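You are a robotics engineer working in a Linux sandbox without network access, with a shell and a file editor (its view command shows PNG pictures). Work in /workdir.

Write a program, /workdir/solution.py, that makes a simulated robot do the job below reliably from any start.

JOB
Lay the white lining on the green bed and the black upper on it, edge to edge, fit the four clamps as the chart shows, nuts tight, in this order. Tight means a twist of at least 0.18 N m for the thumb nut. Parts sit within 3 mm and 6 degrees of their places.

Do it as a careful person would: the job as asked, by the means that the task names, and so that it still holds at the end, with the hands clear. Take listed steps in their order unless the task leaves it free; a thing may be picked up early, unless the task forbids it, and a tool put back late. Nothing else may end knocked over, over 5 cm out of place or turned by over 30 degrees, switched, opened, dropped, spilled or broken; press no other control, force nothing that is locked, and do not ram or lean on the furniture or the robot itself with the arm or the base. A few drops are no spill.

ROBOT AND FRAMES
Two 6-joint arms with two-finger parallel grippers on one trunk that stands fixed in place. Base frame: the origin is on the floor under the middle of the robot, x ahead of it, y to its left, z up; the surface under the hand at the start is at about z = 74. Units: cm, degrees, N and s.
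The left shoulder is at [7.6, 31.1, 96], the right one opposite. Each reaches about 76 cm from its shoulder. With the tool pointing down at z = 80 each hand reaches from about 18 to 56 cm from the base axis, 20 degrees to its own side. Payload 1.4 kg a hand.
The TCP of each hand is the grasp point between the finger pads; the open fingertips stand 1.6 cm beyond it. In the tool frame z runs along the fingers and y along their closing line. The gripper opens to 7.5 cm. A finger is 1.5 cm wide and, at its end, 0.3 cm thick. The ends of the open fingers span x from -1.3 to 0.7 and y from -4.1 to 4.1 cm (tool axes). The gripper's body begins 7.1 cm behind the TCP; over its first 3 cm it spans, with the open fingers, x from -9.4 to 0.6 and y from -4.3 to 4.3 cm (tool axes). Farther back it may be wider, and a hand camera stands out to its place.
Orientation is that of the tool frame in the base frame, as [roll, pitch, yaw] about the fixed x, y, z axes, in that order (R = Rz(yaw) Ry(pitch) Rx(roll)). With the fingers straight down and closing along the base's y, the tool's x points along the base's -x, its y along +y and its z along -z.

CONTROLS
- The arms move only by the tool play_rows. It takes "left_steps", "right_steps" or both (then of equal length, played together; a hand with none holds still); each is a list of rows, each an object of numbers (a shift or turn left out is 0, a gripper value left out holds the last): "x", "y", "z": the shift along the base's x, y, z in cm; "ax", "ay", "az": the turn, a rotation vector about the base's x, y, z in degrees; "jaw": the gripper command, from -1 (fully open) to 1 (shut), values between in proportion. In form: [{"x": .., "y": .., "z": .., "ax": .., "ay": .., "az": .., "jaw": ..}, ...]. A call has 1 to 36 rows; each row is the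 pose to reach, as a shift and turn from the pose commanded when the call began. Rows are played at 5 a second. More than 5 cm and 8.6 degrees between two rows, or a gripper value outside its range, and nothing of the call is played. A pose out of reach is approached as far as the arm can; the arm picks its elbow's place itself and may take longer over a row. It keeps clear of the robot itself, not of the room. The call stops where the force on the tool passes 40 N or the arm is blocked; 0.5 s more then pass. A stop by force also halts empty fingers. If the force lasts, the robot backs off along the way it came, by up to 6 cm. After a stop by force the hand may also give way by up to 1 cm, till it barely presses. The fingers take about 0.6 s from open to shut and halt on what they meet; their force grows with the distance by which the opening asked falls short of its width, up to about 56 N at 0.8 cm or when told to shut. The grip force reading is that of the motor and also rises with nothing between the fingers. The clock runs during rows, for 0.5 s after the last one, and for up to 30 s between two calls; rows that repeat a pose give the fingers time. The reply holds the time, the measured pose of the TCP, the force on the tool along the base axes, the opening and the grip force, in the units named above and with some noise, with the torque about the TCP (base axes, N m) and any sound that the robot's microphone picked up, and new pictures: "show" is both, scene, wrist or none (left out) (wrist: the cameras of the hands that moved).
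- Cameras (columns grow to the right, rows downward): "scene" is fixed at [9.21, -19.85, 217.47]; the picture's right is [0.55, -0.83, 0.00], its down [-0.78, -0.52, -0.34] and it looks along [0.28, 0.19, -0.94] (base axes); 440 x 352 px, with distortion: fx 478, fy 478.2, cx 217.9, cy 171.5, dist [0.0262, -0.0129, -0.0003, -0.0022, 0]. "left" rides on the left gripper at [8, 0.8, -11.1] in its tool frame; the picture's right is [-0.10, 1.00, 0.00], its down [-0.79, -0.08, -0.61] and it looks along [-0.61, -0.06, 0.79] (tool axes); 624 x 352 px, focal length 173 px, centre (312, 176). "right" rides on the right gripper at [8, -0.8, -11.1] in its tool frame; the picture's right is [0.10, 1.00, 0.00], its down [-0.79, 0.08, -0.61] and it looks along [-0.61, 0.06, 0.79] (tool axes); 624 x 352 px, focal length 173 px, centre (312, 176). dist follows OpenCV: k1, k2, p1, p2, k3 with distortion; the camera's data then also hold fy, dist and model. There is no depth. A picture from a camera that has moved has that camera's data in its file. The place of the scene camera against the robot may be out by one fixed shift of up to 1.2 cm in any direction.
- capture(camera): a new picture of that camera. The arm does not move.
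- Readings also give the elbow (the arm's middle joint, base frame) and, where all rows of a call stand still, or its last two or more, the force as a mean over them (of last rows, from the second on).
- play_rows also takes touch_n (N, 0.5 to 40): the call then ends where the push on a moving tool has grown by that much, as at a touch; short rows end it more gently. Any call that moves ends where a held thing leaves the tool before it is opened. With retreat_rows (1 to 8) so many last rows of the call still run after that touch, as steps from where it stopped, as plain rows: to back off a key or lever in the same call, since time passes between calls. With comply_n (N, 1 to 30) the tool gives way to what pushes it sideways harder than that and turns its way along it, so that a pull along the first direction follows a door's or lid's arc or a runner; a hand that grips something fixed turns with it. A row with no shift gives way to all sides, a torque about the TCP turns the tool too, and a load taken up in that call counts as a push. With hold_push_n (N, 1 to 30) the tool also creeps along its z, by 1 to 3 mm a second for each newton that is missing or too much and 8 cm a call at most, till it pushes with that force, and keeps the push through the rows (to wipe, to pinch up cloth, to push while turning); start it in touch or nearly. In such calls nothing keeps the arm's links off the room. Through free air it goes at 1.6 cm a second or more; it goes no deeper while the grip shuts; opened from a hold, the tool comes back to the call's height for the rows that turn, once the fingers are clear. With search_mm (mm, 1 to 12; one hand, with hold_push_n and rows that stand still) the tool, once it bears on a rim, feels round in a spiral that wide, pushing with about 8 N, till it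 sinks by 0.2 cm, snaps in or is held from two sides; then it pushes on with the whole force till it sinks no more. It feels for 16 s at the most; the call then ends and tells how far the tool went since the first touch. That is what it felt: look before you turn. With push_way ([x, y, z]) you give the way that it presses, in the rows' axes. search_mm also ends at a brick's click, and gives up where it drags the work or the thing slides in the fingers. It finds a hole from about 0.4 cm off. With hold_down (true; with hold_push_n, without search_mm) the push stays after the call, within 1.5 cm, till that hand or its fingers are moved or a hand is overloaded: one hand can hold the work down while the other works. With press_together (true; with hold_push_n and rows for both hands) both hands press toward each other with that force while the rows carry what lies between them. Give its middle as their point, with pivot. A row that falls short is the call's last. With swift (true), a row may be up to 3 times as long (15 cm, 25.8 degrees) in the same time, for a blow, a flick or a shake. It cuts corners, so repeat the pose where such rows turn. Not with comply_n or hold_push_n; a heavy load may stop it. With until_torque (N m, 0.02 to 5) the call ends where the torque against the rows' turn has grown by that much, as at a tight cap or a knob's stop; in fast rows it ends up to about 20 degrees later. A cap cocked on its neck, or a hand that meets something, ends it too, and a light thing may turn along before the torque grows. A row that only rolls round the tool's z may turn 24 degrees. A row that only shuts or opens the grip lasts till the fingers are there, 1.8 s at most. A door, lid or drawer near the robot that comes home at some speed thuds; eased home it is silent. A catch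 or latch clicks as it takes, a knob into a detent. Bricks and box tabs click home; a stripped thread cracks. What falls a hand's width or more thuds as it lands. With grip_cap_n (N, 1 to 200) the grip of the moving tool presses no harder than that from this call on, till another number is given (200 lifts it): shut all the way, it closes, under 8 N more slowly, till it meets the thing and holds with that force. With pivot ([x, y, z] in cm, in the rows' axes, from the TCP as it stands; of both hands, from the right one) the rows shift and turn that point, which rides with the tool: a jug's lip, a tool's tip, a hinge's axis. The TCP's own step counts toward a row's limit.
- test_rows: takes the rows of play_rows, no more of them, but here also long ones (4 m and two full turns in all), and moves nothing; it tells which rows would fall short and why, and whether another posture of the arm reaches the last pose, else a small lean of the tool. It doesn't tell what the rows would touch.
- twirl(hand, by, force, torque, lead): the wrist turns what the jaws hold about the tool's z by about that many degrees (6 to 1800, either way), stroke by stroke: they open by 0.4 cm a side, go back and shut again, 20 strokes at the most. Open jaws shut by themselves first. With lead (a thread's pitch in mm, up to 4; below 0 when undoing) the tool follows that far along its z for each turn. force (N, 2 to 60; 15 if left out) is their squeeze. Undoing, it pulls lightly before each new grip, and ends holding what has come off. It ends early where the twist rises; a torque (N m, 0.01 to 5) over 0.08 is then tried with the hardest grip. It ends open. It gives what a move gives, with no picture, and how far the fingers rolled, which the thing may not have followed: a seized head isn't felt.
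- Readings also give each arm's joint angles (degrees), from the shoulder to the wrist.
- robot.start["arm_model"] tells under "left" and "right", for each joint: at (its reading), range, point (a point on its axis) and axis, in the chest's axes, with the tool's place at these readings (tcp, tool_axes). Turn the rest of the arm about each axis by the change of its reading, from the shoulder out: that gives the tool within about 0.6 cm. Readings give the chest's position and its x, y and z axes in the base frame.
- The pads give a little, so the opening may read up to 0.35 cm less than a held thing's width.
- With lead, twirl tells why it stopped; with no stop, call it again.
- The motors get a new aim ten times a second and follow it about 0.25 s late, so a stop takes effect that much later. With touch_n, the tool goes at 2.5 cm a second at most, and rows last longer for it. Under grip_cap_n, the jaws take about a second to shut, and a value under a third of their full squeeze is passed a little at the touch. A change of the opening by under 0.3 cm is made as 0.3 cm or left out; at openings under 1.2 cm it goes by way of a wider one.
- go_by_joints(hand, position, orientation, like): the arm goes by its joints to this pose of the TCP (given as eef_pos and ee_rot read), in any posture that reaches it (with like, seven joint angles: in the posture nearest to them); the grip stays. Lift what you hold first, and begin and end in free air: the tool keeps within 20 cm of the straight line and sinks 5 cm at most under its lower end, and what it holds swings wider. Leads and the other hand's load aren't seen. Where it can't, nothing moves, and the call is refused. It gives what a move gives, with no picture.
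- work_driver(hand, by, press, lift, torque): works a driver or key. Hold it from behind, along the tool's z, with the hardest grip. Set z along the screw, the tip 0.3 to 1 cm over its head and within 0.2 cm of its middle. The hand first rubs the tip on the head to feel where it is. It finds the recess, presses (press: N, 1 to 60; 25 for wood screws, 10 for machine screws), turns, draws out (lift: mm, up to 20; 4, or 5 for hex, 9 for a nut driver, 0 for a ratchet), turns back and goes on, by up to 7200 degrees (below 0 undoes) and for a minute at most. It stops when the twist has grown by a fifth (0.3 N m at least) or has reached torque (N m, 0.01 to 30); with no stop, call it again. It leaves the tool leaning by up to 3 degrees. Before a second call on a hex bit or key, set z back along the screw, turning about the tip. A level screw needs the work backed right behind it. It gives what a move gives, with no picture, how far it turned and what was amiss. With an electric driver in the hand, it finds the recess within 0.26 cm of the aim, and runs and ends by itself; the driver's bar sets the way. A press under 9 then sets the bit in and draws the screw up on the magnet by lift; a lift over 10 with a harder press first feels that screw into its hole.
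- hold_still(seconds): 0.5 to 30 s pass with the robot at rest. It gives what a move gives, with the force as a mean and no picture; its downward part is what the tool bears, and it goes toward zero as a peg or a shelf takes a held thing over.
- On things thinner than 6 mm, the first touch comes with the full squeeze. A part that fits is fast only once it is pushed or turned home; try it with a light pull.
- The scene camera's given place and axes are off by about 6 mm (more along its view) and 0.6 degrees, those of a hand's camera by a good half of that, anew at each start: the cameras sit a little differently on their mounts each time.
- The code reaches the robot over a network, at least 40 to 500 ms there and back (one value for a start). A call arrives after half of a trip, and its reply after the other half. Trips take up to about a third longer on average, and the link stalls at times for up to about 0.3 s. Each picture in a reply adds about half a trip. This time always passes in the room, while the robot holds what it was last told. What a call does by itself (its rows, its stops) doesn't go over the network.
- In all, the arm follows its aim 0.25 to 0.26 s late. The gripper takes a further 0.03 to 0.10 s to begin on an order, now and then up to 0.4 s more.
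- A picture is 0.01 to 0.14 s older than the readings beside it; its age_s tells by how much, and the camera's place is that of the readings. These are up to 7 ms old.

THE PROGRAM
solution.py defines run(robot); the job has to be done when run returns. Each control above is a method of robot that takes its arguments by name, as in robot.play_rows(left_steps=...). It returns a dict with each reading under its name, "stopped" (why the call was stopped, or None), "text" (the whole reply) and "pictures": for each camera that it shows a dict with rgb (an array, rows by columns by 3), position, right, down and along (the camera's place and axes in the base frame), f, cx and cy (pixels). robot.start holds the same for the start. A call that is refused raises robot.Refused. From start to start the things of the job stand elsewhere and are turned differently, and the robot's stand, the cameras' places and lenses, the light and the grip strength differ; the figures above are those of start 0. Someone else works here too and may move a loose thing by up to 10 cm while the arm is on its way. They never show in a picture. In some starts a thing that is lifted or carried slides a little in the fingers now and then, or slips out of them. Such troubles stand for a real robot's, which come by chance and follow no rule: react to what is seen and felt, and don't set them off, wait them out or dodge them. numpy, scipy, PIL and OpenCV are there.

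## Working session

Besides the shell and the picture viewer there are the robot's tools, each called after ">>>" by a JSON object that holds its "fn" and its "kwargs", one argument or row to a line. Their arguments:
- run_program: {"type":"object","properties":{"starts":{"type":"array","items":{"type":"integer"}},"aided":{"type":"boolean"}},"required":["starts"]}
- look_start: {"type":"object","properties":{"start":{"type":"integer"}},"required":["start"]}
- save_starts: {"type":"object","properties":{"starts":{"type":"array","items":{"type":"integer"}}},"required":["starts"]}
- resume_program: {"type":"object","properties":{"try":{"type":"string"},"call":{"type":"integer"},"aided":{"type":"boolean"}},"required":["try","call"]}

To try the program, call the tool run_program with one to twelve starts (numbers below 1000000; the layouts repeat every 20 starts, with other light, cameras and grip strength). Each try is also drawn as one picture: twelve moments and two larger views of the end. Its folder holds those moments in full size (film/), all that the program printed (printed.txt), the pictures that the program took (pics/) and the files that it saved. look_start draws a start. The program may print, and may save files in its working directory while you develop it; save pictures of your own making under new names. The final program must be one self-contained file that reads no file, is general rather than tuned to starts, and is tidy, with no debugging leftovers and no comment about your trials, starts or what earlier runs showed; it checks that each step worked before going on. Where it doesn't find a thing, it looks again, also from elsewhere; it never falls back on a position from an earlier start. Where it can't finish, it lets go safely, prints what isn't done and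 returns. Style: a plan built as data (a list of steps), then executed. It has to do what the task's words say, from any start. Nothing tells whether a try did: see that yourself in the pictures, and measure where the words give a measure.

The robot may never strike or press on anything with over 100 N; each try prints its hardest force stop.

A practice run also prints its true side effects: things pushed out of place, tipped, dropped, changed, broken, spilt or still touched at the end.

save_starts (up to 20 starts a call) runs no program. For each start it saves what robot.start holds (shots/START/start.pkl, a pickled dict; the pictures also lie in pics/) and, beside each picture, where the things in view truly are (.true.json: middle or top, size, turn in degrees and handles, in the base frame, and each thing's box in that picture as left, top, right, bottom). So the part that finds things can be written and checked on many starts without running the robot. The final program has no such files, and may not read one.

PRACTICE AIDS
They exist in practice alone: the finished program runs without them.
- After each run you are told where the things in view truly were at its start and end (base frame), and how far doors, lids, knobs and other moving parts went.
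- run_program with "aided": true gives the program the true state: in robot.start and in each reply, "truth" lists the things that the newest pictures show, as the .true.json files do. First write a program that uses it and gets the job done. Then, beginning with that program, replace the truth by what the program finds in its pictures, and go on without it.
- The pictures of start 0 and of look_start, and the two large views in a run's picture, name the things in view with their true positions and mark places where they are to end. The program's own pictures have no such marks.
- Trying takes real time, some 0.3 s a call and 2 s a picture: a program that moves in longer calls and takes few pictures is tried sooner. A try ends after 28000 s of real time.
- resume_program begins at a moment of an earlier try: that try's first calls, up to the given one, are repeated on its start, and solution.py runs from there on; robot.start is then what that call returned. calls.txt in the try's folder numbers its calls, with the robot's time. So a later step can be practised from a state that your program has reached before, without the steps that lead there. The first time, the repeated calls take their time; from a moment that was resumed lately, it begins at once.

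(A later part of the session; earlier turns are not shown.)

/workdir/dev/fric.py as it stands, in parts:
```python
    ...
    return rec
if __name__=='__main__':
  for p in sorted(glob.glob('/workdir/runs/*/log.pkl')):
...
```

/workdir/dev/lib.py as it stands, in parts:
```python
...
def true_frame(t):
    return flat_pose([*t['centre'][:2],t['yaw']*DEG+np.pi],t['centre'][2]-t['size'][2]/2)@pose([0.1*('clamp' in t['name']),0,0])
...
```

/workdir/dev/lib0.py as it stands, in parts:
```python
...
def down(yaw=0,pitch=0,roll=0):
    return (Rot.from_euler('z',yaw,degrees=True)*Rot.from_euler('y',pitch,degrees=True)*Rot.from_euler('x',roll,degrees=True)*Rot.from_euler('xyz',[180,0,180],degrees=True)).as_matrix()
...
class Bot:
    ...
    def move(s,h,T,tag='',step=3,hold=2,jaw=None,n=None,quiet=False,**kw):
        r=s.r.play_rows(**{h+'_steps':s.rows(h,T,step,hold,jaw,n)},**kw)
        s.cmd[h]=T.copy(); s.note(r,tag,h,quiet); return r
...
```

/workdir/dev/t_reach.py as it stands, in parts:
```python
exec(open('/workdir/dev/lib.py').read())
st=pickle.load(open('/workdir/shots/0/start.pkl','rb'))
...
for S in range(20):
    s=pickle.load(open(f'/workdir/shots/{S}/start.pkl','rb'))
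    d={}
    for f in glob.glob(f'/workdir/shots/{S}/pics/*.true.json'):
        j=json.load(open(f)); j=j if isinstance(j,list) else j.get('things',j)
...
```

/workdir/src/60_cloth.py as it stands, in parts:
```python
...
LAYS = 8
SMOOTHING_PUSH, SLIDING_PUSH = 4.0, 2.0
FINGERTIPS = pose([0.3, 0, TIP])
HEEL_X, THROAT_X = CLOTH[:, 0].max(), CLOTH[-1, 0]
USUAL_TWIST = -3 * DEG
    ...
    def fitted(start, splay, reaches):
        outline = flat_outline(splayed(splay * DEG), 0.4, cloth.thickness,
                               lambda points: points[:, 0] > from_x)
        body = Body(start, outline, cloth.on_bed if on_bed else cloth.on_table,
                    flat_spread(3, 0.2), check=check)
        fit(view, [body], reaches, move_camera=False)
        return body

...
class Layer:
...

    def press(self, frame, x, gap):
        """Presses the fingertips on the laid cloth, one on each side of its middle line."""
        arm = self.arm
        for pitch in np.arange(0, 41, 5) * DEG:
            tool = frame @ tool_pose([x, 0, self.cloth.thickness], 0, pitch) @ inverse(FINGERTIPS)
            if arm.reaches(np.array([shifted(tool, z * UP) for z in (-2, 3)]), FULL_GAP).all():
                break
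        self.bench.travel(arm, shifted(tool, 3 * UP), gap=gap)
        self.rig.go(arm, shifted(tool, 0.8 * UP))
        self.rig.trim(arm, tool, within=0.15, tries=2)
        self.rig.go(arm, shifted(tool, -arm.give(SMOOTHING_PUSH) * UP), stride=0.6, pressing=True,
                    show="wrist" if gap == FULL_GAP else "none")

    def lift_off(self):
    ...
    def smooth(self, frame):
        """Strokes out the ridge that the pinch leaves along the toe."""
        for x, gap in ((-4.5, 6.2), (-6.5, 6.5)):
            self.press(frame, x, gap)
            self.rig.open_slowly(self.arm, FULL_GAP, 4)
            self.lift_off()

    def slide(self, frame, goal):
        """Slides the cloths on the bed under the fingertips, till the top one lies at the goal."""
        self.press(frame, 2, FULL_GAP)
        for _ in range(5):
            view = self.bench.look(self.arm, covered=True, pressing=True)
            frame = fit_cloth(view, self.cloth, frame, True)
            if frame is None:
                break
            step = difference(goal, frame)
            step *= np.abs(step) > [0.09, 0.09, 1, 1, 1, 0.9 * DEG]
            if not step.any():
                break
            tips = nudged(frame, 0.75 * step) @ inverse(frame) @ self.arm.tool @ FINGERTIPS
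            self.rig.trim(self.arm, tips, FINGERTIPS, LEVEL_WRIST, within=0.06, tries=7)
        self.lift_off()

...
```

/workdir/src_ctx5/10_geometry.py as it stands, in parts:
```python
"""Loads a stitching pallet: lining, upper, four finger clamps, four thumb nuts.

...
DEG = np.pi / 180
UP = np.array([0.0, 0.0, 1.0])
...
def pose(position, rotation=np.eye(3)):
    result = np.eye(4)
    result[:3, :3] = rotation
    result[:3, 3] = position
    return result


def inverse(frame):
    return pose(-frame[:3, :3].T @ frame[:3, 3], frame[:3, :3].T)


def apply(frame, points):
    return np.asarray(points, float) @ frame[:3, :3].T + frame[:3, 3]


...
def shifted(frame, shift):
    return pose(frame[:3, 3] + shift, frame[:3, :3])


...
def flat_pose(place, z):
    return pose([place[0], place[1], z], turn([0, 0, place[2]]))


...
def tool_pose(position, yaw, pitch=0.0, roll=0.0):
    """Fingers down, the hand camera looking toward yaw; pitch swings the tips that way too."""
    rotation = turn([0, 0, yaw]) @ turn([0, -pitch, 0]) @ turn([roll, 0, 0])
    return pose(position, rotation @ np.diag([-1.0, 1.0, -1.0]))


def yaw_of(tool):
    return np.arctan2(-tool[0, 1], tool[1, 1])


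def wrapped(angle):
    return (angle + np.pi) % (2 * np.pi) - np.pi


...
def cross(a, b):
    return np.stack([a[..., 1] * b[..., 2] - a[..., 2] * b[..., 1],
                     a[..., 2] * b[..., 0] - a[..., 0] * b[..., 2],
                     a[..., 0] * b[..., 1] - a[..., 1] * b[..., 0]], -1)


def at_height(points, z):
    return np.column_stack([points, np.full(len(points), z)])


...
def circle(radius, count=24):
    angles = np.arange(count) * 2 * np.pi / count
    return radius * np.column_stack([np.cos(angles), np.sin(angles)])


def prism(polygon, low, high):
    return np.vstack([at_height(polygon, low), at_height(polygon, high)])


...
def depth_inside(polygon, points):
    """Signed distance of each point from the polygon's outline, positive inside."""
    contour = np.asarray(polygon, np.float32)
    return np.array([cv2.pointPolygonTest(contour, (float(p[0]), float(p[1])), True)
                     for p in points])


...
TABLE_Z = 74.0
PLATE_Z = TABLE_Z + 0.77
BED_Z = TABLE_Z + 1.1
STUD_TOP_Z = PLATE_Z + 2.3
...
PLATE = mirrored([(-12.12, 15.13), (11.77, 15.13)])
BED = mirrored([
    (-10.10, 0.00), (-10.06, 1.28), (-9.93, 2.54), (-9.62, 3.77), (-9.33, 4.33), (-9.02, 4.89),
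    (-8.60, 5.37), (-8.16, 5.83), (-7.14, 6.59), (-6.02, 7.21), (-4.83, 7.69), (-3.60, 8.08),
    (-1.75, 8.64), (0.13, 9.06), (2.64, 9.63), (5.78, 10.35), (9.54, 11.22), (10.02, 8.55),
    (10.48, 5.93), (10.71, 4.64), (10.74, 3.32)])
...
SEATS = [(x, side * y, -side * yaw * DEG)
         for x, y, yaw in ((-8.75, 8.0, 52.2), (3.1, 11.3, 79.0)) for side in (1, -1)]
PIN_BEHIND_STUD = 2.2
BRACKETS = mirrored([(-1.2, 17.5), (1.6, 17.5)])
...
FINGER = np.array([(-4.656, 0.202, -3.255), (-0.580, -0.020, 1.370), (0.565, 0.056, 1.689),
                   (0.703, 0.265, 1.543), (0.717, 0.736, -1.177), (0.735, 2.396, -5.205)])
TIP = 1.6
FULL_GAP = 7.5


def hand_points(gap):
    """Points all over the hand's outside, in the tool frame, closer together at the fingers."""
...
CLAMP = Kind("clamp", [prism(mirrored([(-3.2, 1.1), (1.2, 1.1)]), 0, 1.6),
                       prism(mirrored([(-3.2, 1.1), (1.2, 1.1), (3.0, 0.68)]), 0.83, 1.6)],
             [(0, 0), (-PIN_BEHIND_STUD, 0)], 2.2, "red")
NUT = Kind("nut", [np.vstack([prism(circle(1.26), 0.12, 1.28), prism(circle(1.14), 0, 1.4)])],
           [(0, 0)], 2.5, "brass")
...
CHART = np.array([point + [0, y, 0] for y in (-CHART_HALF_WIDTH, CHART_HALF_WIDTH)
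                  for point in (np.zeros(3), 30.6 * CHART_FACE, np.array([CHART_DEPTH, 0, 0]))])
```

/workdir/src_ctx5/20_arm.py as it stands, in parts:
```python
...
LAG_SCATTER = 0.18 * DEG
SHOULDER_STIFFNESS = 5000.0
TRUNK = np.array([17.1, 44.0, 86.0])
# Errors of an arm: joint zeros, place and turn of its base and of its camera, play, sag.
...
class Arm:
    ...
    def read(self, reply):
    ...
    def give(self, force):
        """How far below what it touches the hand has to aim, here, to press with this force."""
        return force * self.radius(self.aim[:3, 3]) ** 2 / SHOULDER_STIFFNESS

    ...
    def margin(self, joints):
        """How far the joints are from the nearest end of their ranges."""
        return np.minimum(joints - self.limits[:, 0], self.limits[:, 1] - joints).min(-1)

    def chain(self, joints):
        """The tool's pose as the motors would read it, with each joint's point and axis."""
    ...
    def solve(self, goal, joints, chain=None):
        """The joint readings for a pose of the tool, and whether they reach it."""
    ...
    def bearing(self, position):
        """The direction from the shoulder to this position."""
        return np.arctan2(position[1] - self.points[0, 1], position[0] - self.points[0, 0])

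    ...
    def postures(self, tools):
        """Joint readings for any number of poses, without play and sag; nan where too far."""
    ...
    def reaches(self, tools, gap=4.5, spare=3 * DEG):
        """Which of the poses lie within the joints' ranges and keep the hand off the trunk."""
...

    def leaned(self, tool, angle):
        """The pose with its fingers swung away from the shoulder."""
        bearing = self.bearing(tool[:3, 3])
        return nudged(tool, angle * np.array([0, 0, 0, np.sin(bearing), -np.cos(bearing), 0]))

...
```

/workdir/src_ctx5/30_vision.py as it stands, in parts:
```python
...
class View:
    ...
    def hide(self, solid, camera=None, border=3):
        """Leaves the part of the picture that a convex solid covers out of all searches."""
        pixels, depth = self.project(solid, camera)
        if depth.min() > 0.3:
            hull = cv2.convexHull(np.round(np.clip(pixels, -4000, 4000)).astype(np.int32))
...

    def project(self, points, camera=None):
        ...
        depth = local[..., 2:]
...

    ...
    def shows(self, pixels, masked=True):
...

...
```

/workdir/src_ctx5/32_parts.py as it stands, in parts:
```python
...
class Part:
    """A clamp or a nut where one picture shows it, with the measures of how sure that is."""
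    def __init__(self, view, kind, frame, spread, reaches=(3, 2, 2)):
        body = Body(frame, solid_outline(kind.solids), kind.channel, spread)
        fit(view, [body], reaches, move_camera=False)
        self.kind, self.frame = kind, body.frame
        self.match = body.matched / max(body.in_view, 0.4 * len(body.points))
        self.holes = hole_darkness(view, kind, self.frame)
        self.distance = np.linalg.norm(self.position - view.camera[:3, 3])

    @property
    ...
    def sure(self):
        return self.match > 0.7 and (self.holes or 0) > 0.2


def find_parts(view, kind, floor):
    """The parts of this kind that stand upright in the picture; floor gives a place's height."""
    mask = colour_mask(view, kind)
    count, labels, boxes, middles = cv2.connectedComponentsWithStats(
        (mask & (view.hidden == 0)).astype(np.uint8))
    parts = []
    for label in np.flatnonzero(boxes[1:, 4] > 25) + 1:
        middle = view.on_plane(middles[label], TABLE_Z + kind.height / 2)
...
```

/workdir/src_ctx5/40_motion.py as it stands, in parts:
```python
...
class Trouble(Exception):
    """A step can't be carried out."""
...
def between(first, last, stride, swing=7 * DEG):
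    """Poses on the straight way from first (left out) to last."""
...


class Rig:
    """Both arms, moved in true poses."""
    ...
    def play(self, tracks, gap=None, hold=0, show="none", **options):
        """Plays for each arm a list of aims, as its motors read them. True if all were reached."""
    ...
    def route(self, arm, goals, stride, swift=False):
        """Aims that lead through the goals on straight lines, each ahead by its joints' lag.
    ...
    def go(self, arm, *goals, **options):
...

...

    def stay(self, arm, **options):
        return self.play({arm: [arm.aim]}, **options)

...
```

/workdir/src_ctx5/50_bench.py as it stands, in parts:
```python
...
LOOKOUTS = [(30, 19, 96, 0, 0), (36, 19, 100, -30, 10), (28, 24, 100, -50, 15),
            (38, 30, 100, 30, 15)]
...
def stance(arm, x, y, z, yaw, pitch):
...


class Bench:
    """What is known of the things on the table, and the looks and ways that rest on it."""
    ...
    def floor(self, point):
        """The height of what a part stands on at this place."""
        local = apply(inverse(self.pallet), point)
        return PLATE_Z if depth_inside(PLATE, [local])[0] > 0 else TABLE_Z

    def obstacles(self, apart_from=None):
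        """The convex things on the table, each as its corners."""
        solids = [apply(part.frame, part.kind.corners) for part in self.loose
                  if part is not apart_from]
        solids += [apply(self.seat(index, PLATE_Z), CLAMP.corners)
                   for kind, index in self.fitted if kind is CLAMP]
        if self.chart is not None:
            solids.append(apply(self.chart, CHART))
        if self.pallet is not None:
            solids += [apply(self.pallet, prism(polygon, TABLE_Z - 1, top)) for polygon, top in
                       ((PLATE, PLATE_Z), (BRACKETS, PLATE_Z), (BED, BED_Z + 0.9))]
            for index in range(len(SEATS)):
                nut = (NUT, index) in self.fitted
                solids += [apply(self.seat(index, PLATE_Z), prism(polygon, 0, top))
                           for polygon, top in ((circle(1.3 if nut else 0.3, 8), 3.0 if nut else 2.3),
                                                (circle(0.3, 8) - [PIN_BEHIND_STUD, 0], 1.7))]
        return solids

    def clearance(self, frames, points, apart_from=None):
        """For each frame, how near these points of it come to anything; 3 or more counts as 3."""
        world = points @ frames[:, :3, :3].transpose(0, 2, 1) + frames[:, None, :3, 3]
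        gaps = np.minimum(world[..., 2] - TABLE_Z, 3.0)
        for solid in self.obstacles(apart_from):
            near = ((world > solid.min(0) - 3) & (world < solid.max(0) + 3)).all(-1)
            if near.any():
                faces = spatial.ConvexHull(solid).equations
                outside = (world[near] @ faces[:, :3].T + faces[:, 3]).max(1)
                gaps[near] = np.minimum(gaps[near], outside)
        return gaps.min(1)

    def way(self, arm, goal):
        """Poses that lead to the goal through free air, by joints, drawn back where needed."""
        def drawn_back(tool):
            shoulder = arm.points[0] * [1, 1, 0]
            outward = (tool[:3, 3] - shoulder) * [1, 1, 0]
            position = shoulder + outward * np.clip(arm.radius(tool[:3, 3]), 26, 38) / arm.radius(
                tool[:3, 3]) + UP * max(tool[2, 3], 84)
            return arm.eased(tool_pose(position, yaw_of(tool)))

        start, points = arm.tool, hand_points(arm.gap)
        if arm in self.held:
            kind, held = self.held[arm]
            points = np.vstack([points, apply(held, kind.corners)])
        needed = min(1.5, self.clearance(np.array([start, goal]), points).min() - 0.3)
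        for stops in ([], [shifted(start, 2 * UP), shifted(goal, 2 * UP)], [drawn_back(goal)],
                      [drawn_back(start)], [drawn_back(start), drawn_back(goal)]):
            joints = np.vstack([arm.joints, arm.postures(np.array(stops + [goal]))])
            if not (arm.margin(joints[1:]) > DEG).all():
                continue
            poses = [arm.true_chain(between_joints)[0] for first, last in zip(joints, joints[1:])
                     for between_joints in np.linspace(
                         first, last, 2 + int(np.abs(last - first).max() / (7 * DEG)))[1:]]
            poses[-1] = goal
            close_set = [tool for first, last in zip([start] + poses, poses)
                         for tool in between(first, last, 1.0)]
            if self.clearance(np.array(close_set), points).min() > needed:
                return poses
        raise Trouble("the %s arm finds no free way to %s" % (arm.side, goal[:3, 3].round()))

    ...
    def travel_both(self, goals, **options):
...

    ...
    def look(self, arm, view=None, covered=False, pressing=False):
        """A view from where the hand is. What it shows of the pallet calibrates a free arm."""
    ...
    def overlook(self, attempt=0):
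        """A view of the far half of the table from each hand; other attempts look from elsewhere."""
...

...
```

```bash
cd /workdir; python3 - <<'E'
def sub(path,old,new,count=1):
    s=open(path).read(); assert old in s,(path,old); open(path,'w').write(s.replace(old,new,count))
g='src/10_geometry.py'
sub(g,"TIP = 1.6\n","TIP = 1.6\nFINGERTIPS = pose([0.3, 0, TIP])\n")
c='src/60_cloth.py'
sub(c,"FINGERTIPS = pose([0.3, 0, TIP])\n","")
a='src/20_arm.py'
sub(a,"SHOULDER_STIFFNESS = 5000.0\n","JOINT_STIFFNESS = np.array([8000.0] * 3 + [1000.0] * 3)\nSHOULDER_STIFFNESS = 5000.0\n")
sub(a,'''    def leaned(self, tool, angle):''','''    def strain(self, tools):
        """0 for easy poses, more near a straight elbow or a joint's end; inf out of reach."""
        joints = self.postures(tools)
        strain = (np.clip(2.6 - joints[..., 2] / (17 * DEG), 0, 1)
                  + np.clip(1.4 - self.margin(joints) / (9 * DEG), 0, 1))
        return np.where(self.reaches(tools), strain, np.inf)

    def leaned(self, tool, angle):''')
m='src/40_motion.py'
sub(m,'''    def stay(self, arm, **options):''','''    def press(self, arm, goal, force, stride=0.6, **options):
        """Lowers the hand onto something at the goal, and makes its joints push straight down."""
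        aims = self.route(arm, [shifted(goal, -0.25 * UP)], stride)[0]
        joints = arm.solve(aims[-1], arm.joints, arm.chain)[0]
        tool, points, axes = arm.chain(joints)
        levers = cross(axes, (tool @ FINGERTIPS)[:3, 3] - points) @ UP
        aims += between(tool, arm.chain(joints - force * levers / JOINT_STIFFNESS)[0], stride)
        return self.play({arm: aims}, hold=1, **options)

    def stay(self, arm, **options):''')
sub(c,'''    def press(self, frame, x, gap):''','''    def press(self, frame, x, gap, push):''')
sub(c,'''        self.rig.go(arm, shifted(tool, -arm.give(SMOOTHING_PUSH) * UP), stride=0.6, pressing=True,
                    show="wrist" if gap == FULL_GAP else "none")
''','''        self.rig.press(arm, tool, push)
''')
sub(c,"self.press(frame, x, gap)\n","self.press(frame, x, gap, SMOOTHING_PUSH)\n")
sub(c,"self.press(frame, 2, FULL_GAP)\n","self.press(frame, 1, FULL_GAP, SLIDING_PUSH)\n")
sub(c,"SMOOTHING_PUSH, SLIDING_PUSH = 4.0, 2.0","SMOOTHING_PUSH, SLIDING_PUSH = 3.5, 1.5")
b='src/50_bench.py'
sub(b,'''        return PLATE_Z if depth_inside(PLATE, [local])[0] > 0 else TABLE_Z
''','''        for polygon, z in ((BED, BED_Z + 0.5), (PLATE, PLATE_Z)):
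            if depth_inside(polygon, [local])[0] > 0:
                return z
        return TABLE_Z

    def fitted_solids(self):
        return [apply(self.seat(index, PLATE_Z + CLAMP.height * (kind is NUT)), kind.corners)
                for kind, index in self.fitted]
''')
s=open(b).read()
i=s.index("    def obstacles(self");j=s.index("    def way(self")
s=s[:i]+'''    def obstacles(self, apart_from=None):
        """The convex things on the table, each as its corners."""
        solids = self.fitted_solids() + [apply(part.frame, part.kind.corners)
                                         for part in self.loose if part is not apart_from]
        if self.chart is not None:
            solids.append(apply(self.chart, CHART))
        if self.pallet is not None:
            solids += [apply(self.pallet, prism(polygon, TABLE_Z - 1, top)) for polygon, top in
                       ((PLATE, PLATE_Z), (BRACKETS, PLATE_Z), (BED, BED_Z + 0.65))]
            solids += [apply(self.seat(index, PLATE_Z), prism(circle(0.3, 8) - [x, 0], 0, top))
                       for index in range(len(SEATS))
                       for x, top in ((0, STUD_TOP_Z - PLATE_Z), (PIN_BEHIND_STUD, 1.7))]
        return solids

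    def clearance(self, frames, points, apart_from=None, floors=None):
        """For each frame, how near these points of it come to anything; 3 or more counts as 3.

        Given the floor that each frame stands on, only what rises above that floor counts.
        """
        world = points @ frames[:, :3, :3].transpose(0, 2, 1) + frames[:, None, :3, 3]
        gaps = np.full(world.shape[:2], 3.0)
        if floors is None:
            gaps, floors = np.minimum(gaps, world[..., 2] - TABLE_Z), np.zeros(len(frames))
        for solid in self.obstacles(apart_from):
            near = ((world > solid.min(0) - 3) & (world < solid.max(0) + 3)).all(-1)
            near[solid[:, 2].max() < floors + 0.3] = False
            if near.any():
                faces = spatial.ConvexHull(solid).equations
                outside = (world[near] @ faces[:, :3].T + faces[:, 3]).max(1)
                gaps[near] = np.minimum(gaps[near], outside)
        return gaps.min(1)

'''+s[j:]
s+='''
    def notice(self, view):
        """Brings the list of loose parts up to date with what this view shows."""
        for solid in self.fitted_solids():
            view.hide(solid)
        found = [part for kind in (CLAMP, NUT) for part in find_parts(view, kind, self.floor)
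                 if part.sure or not any(part.is_at(spot, 3) for spot in self.bare_spots)]
        for known in self.loose:
            twins = [part for part in found
                     if part.kind is known.kind and part.is_at(known.position, 2.5)]
            if not twins:
                if not known.in_plain_sight(view):
                    found.append(known)
            elif known.sure and not twins[0].sure:
                found[found.index(twins[0])] = known
        self.loose = found

    def search(self, attempt):
        """Looks over the far and the near half of the table for loose parts."""
        for view in self.overlook(attempt):
            self.notice(view)
        if attempt:
            lookout = LOOKOUTS[attempt % len(LOOKOUTS)]
            self.travel_both({arm: stance(arm, *lookout) for arm in self.arms}, show="wrist")
            for arm in self.arms:
                self.notice(self.look(arm))
'''
open(b,'w').write(s)
p='src/32_parts.py'
sub(p,'''        self.distance = np.linalg.norm(self.position - view.camera[:3, 3])
''','')
sub(p,'''        return self.match > 0.7 and (self.holes or 0) > 0.2
''','''        return self.match > 0.7 and (self.holes or 0) > 0.2

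    def is_at(self, position, within):
        return np.hypot(*(self.position - position)[:2]) < within

    def in_plain_sight(self, view):
        pixels, depth = view.project(apply(self.frame, self.kind.corners))
        return (view.shows(pixels).all() and depth.min() > 3
                and np.linalg.norm(self.position - view.camera[:3, 3]) < 30)
''')
E
cat > src/70_parts.py <<'E'


# ---------------------------------------------------------------- ways to move a clamp or a nut

HOVER = 3.5
TURNS = np.array([flat_pose([0, 0, yaw], 0) for yaw in np.arange(0, 360, 15) * DEG])
# Where a part may be set down to be taken anew, in the pallet's frame.
REST_PLACES = [(x, side * y) for side in (1, -1)
               for x, y in ((-3.3, 12.2), (-6, 21.5), (5, 22), (-3, 29), (6, 31))]
SHORTEST_STROKE, LONGEST_STROKE = 60 * DEG, 210 * DEG
RELAY_COST = 8.0


class Grasp:
    """The tool's pose in a part's frame, with the fingertips on the floor beside the part.

    With a skew, the hand comes in turned by that much and the part swings round as it shuts.
    Only an exact grasp is good for setting the part on its stud.
    """

    def __init__(self, width, yaw, pitch, x=0.0, skew=0, exact=False):
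        tool = tool_pose([0, 0, 0], yaw * DEG, pitch * DEG) @ pose([0, 0, -0.85])
        tool = shifted(tool, -UP * apply(tool, FINGER)[:, 2].min())
        self.tool, self.before = (flat_pose([x, 0, angle], 0) @ tool for angle in (0, skew * DEG))
        self.width, self.exact = width, exact
        self.gap = min(width + 2.3 + abs(skew) / 15, FULL_GAP)
        self.cost = ((pitch / 28) ** 2 + max(pitch - 48, 0) / 2 + (skew / 25) ** 2
                     + 2 * (width > 5))


PITCHES = (-20, -10, 0, 8, 15, 22, 30, 37, 44, 50, 55)
GRASPS = {
    NUT: [Grasp(NUT.width, 0, pitch, exact=0 <= pitch <= 15) for pitch in PITCHES],
    CLAMP: [Grasp(CLAMP.width, yaw, pitch, -0.8, skew, exact=pitch <= 30 and not skew)
            for yaw in (0, 180) for pitch in PITCHES for skew in (0, -15, 15, -30, 30)
            if pitch >= 30 or not skew]
    + [Grasp(6.2, yaw, pitch, -0.1) for yaw in (-90, 90) for pitch in PITCHES],
}


class Move:
    """A part, the arm and the grasp to take it with, and where it rests if not on its stud."""

    def __init__(self, cost, arm, part, frame, grasp, rest):
        self.cost, self.arm, self.part, self.frame = cost, arm, part, frame
        self.grasp, self.rest = grasp, rest


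class Planner:
    """Weighs the ways to bring a part to a stud: at once, or set down and taken anew."""

    def __init__(self, bench, kind, index):
        self.bench, self.kind, self.index, self.grasps = bench, kind, index, GRASPS[kind]
        self.hands = np.array([hand_points(grasp.gap) for grasp in self.grasps])

    def costs(self, arm, frames, taking, part=None):
        """What each grasp costs on a part in each of the frames, to take it or to set it down."""
        tools = frames[:, None] @ [grasp.before if taking else grasp.tool for grasp in self.grasps]
        costs = np.maximum(arm.strain(tools), arm.strain(pose(HOVER * UP) @ tools))
        rows, columns = np.nonzero(np.isfinite(costs))
        room = self.bench.clearance(tools[rows, columns], self.hands[columns], part,
                                    frames[rows, 2, 3])
        costs[rows, columns] += np.where(room > 0.5, 2 * np.maximum(1.5 - room, 0), np.inf)
        return costs + [grasp.cost * taking for grasp in self.grasps]

    def stroke(self, arm, tool):
        """The yaws of the nut between which the arm can turn it with this grasp, greater first."""
        seat = self.bench.seat(self.index, STUD_TOP_Z)
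        yaws = arm.bearing(seat[:3, 3]) + np.arange(110, -111, -5) * DEG
        tools = np.array([flat_pose([*seat[:2, 3], yaw], seat[2, 3]) for yaw in yaws]) @ tool
        good = (arm.strain(tools) < 0.9) & arm.reaches(pose(2 * UP) @ tools)
        labels = ndimage.label(good)[0]
        run = yaws[labels == np.bincount(labels, good).argmax()]
        return (run[0], max(run[-1], run[0] - LONGEST_STROKE)) if good.any() else (0, 0)

    def seat_costs(self, arm):
        """What it costs with each grasp to set the part on its stud."""
        if self.kind is CLAMP:
            costs = 2 * self.costs(arm, self.bench.seat(self.index, PLATE_Z)[None], False)[0]
        else:
            strokes = np.array([np.subtract(*self.stroke(arm, grasp.tool))
                                for grasp in self.grasps])
            costs = np.where(strokes >= SHORTEST_STROKE,
                             8 * (LONGEST_STROKE / np.maximum(strokes, DEG) - 1), np.inf)
        return costs + [grasp.cost if grasp.exact else np.inf for grasp in self.grasps]

    def rests(self):
        """The frames in which a part can rest, and for each arm what each grasp costs there.

        That includes the cost of taking it on from there, by a second rest if need be.
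        """
        places = apply(self.bench.pallet, at_height(REST_PLACES, 0))
        frames = np.array([pose([*place[:2], self.bench.floor(place)]) @ TURNS for place in places])
        frames = frames.reshape(-1, 4, 4)
        room = self.bench.clearance(frames, self.kind.corners, None, frames[:, 2, 3])
        crowding = np.where(room > 0.7, np.maximum(2 - room, 0), np.inf)[:, None]
        arms = self.bench.arms
        taking = {arm: self.costs(arm, frames, True) for arm in arms}
        setting = {arm: self.costs(arm, frames, False) + crowding for arm in arms}
        ahead = seat = {arm: self.seat_costs(arm) for arm in arms}
        for _ in range(2):
            onward = np.min([(taking[arm] + ahead[arm]).min(1) for arm in arms], 0)
            if self.kind is NUT:
                onward = onward.reshape(len(places), -1).min(1).repeat(len(TURNS))
            costs = {arm: RELAY_COST + setting[arm] + onward[:, None] for arm in arms}
            ahead = {arm: np.minimum(seat[arm], costs[arm].min(0)) for arm in arms}
        return frames, costs

    def best_move(self):
        """The cheapest next move of any known part; None if there is none."""
        rests, rest_costs = self.rests()
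        moves = []
        for arm in self.bench.arms:
            ahead = np.vstack([self.seat_costs(arm), rest_costs[arm]])
            for part in self.bench.loose:
                if part.kind is self.kind:
                    frames = part.frame @ (TURNS if self.kind is NUT else TURNS[:1])
                    costs = self.costs(arm, frames, True, part) + ahead.min(0)
                    turned, grasp = np.unravel_index(costs.argmin(), costs.shape)
                    rest = ahead[:, grasp].argmin()
                    far = np.linalg.norm((part.position - self.bench.pallet[:3, 3])[:2]) / 30
                    moves.append(Move(costs.min() + far + 2 * (not part.sure), arm, part,
                                      frames[turned], self.grasps[grasp],
                                      rests[rest - 1] if rest else None))
        return min((move for move in moves if np.isfinite(move.cost)),
                   key=lambda move: move.cost, default=None)

    def best_rest(self, arm, grasp):
        rests, costs = self.rests()
        costs = costs[arm][:, self.grasps.index(grasp)]
        if not np.isfinite(costs.min()):
            raise Trouble("there is no room to set the %s down" % self.kind.name)
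        return rests[costs.argmin()]
E
cat > dev/t_plan.py <<'E'
exec(open('/workdir/dev/lib.py').read())
class Fake:
    def __init__(s,kind,frame): s.kind,s.frame,s.sure=kind,frame,True
    position=Part.position;is_at=Part.is_at
class R: pass
def scene(S):
    r=R();r.start=pickle.load(open(f'/workdir/shots/{S}/start.pkl','rb'))
    b=Bench(Rig(r));d={}
    for f in glob.glob(f'/workdir/shots/{S}/pics/*.true.json'):
        j=json.load(open(f)); j=j if isinstance(j,list) else j.get('things',j)
        for t in j: d[(t['name'],tuple(np.round(t['centre'][:2])))]=t
    c=[t for t in d.values() if 'lining' in t['name']][0]['centre'];b.pallet=pose([c[0]+2.5,c[1]-31.48,0])
    b.chart=b.pallet@pose([24,0,74])
    for t in d.values():
        if 'finger clamp' in t['name']: b.loose.append(Fake(CLAMP,true_frame(t)))
        if 'thumb nut' in t['name']: b.loose.append(Fake(NUT,true_frame(t)))
    return b
def gname(g):
    t=g.tool;return 'y%.0fp%.0f%s'%(yaw_of(t)/DEG,np.arcsin(t[:2,2]@[np.cos(yaw_of(t)),np.sin(yaw_of(t))])/DEG,'' if np.allclose(g.tool,g.before) else 's%.0f'%(wrapped(yaw_of(g.before)-yaw_of(t))/DEG))
if __name__=='__main__':
  for S in map(int,sys.argv[1:]):
    b=scene(S);line='%d '%S;t0=time.time();n=0
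    for kind in (CLAMP,NUT):
        for i in (2,3,0,1):
            line+=' |%s%d'%(kind.name[0],i)
            for k in range(4):
                pl=Planner(b,kind,i);m=pl.best_move();n+=1
                if m is None: line+=' NONE';break
                line+=' %s:%s'%(m.arm.side[0],gname(m.grasp));b.loose.remove(m.part)
                if m.rest is None:
                    b.fitted.append((kind,i))
                    if kind is NUT: line+='[%.0f]'%(np.subtract(*pl.stroke(m.arm,m.grasp.tool))/DEG)
                    break
                q=apply(inverse(b.pallet),m.rest[:3,3]);line+='>(%.0f,%.0f)'%(q[0],q[1]);b.loose.append(Fake(kind,m.rest))
    print(line,'n',n,'%.1fs each'%((time.time()-t0)/n),flush=True)
E
(python3 dev/t_plan.py 0 1 2 3 4 5 6 7 8 9 > /tmp/p1.txt 2>&1 &  python3 dev/t_plan.py 10 11 12 13 14 15 16 17 18 19 > /tmp/p2.txt 2>&1; wait); cat /tmp/p1.txt /tmp/p2.txt
```

```text
0  |c2 l:y-0p8 |c3 l:y-0p30>(-6,-22) r:y-0p8 |c0 l:y180p8>(-6,22) l:y-0p8 |c1 l:y-0p37s-15>(-6,22) l:y180p0 |n2 r:y-0p15>(-3,12) l:y-0p0[210] |n3 r:y-0p0[210] |n0 r:y-0p22>(-6,-22) r:y-0p0[210] |n1 r:y-0p37>(-6,22) l:y-0p0[210] n 14 2.0s each
1  |c2 l:y-0p8 |c3 l:y180p15 |c0 l:y180p22>(-6,22) l:y-0p0 |c1 l:y180p44s-15>(-3,-29) r:y-0p0 |n2 r:y-0p8[210] |n3 r:y-0p0[210] |n0 r:y-0p15[175] |n1 r:y-0p15[190] n 10 2.0s each
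2  |c2 l:y-0p8 |c3 l:y180p22>(-6,22) r:y180p0 |c0 r:y-0p37s-15>(-6,22) r:y180p0 |c1 l:y90p55>(-6,22) r:y-0p8 |n2 r:y-0p8[210] |n3 r:y-0p15[210] |n0 r:y-0p0[210] |n1 r:y-0p44>(-3,12) r:y-0p0[210] n 12 2.2s each
3  |c2 l:y-0p8 |c3 l:y-0p30s-30>(-6,-22) r:y-0p8 |c0 l:y180p30s-30>(-6,22) l:y-0p8 |c1 NONE |n2 r:y-0p15>(-3,12) l:y-0p0[210] |n3 r:y-0p0[210] |n0 r:y-0p0[210] |n1 r:y-0p15[210] n 11 2.0s each
4  |c2 r:y180p-10 |c3 l:y180p15>(-6,22) r:y180p0 |c0 l:y180p8>(-6,22) l:y-0p0 |c1 l:y180p8>(-6,22) r:y-0p0 |n2 r:y-0p0[210] |n3 r:y-0p0[210] |n0 r:y-0p15[180] |n1 r:y-0p15[205] n 11 2.0s each
5  |c2 l:y-0p8 |c3 l:y180p22 |c0 l:y-0p0 |c1 l:y-0p0 |n2 r:y-0p8[210] |n3 r:y-0p0[210] |n0 r:y-0p15[175] |n1 r:y-0p15[190] n 8 1.6s each
6  |c2 l:y-0p8 |c3 l:y180p22 |c0 l:y-0p30 |c1 r:y180p37s-15>(-6,22) l:y180p0 |n2 r:y-0p0>(-3,12) l:y-0p0[210] |n3 r:y-0p8[210] |n0 r:y-0p0[210] |n1 r:y-0p22>(-6,-22) r:y-0p0[210] n 11 1.7s each
7  |c2 l:y-0p15 |c3 r:y-0p22 |c0 l:y-0p8 |c1 l:y180p8 |n2 r:y-0p8[210] |n3 r:y-0p0[210] |n0 r:y-0p0[210] |n1 r:y-0p44>(-3,12) r:y-0p0[210] n 9 1.7s each
8  |c2 l:y-0p22 |c3 r:y-0p15 |c0 l:y-0p0 |c1 l:y180p0>(-6,22) r:y-0p0 |n2 r:y-0p0[210] |n3 r:y-0p0[210] |n0 r:y-0p15[180] |n1 r:y-0p15[205] n 9 1.5s each
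9  |c2 l:y-0p8 |c3 l:y180p22 |c0 l:y-0p30 |c1 l:y180p50s15>(-6,22) l:y180p0 |n2 r:y-0p15[110] |n3 r:y-0p0[210] |n0 r:y-0p0[210] |n1 r:y-0p30>(-6,22) l:y-0p0[210] n 10 1.3s each
10  |c2 l:y-0p8 |c3 l:y180p0 |c0 l:y-0p0 |c1 l:y180p15>(-6,-22) r:y-0p0 |n2 l:y-0p0[210] |n3 r:y-0p0[210] |n0 r:y-0p15[170] |n1 r:y-0p15[180] n 9 1.8s each
11  |c2 r:y180p8 |c3 r:y180p8 |c0 l:y-0p0 |c1 l:y180p0>(-6,22) r:y-0p0 |n2 r:y-0p0[210] |n3 r:y-0p0[210] |n0 r:y-0p15[180] |n1 r:y-0p15[205] n 9 2.1s each
12  |c2 l:y-0p8 |c3 l:y180p30 |c0 l:y180p0>(-6,22) l:y-0p0 |c1 l:y180p0>(-6,22) r:y-0p0 |n2 r:y-0p0[210] |n3 r:y-0p0[210] |n0 r:y-0p15[175] |n1 r:y-0p30>(-3,12) r:y-0p15[195] n 11 1.9s each
13  |c2 l:y-0p8 |c3 l:y180p22 |c0 l:y-0p44s-15>(-6,-22) r:y180p0 |c1 NONE |n2 r:y-0p15[110] |n3 r:y-0p0[210] |n0 r:y-0p0[210] |n1 r:y-0p22>(-6,-22) r:y-0p0[210] n 10 2.0s each
14  |c2 r:y180p8 |c3 l:y180p22 |c0 l:y-0p0 |c1 l:y-0p44>(-3,-29) r:y-0p0 |n2 r:y-0p8[210] |n3 r:y-0p0[210] |n0 r:y-0p15[175] |n1 r:y-0p30>(-3,12) r:y-0p15[190] n 10 1.7s each
15  |c2 l:y-0p8 |c3 l:y180p22 |c0 l:y-0p8 |c1 l:y180p22 |n2 r:y-0p15[110] |n3 r:y-0p0[210] |n0 r:y-0p0[210] |n1 r:y-0p0[210] n 8 2.0s each
16  |c2 l:y-0p8 |c3 l:y180p15 |c0 l:y-0p0 |c1 l:y-0p0 |n2 r:y-0p8[210] |n3 r:y-0p0[210] |n0 r:y-0p15[175] |n1 r:y-0p15[190] n 8 1.6s each
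17  |c2 l:y-0p22 |c3 l:y180p22 |c0 l:y-0p0 |c1 l:y180p8 |n2 r:y-0p15[110] |n3 r:y-0p0[210] |n0 r:y-0p0[210] |n1 r:y-0p30>(-6,22) l:y-0p0[210] n 9 1.7s each
18  |c2 l:y-0p8 |c3 l:y180p15 |c0 l:y-0p0 |c1 l:y180p44>(-3,-29) r:y-0p0 |n2 r:y-0p8[210] |n3 r:y-0p0[210] |n0 r:y-0p15[175] |n1 r:y-0p15[190] n 9 1.7s each
19  |c2 l:y-0p8 |c3 l:y180p0 |c0 l:y-0p0 |c1 l:y90p55>(5,-22) r:y-0p0 |n2 r:y-0p0>(-3,-12) l:y-0p0[210] |n3 r:y-0p0[210] |n0 r:y-0p15[170] |n1 r:y-0p15[180] n 10 1.8s each
```

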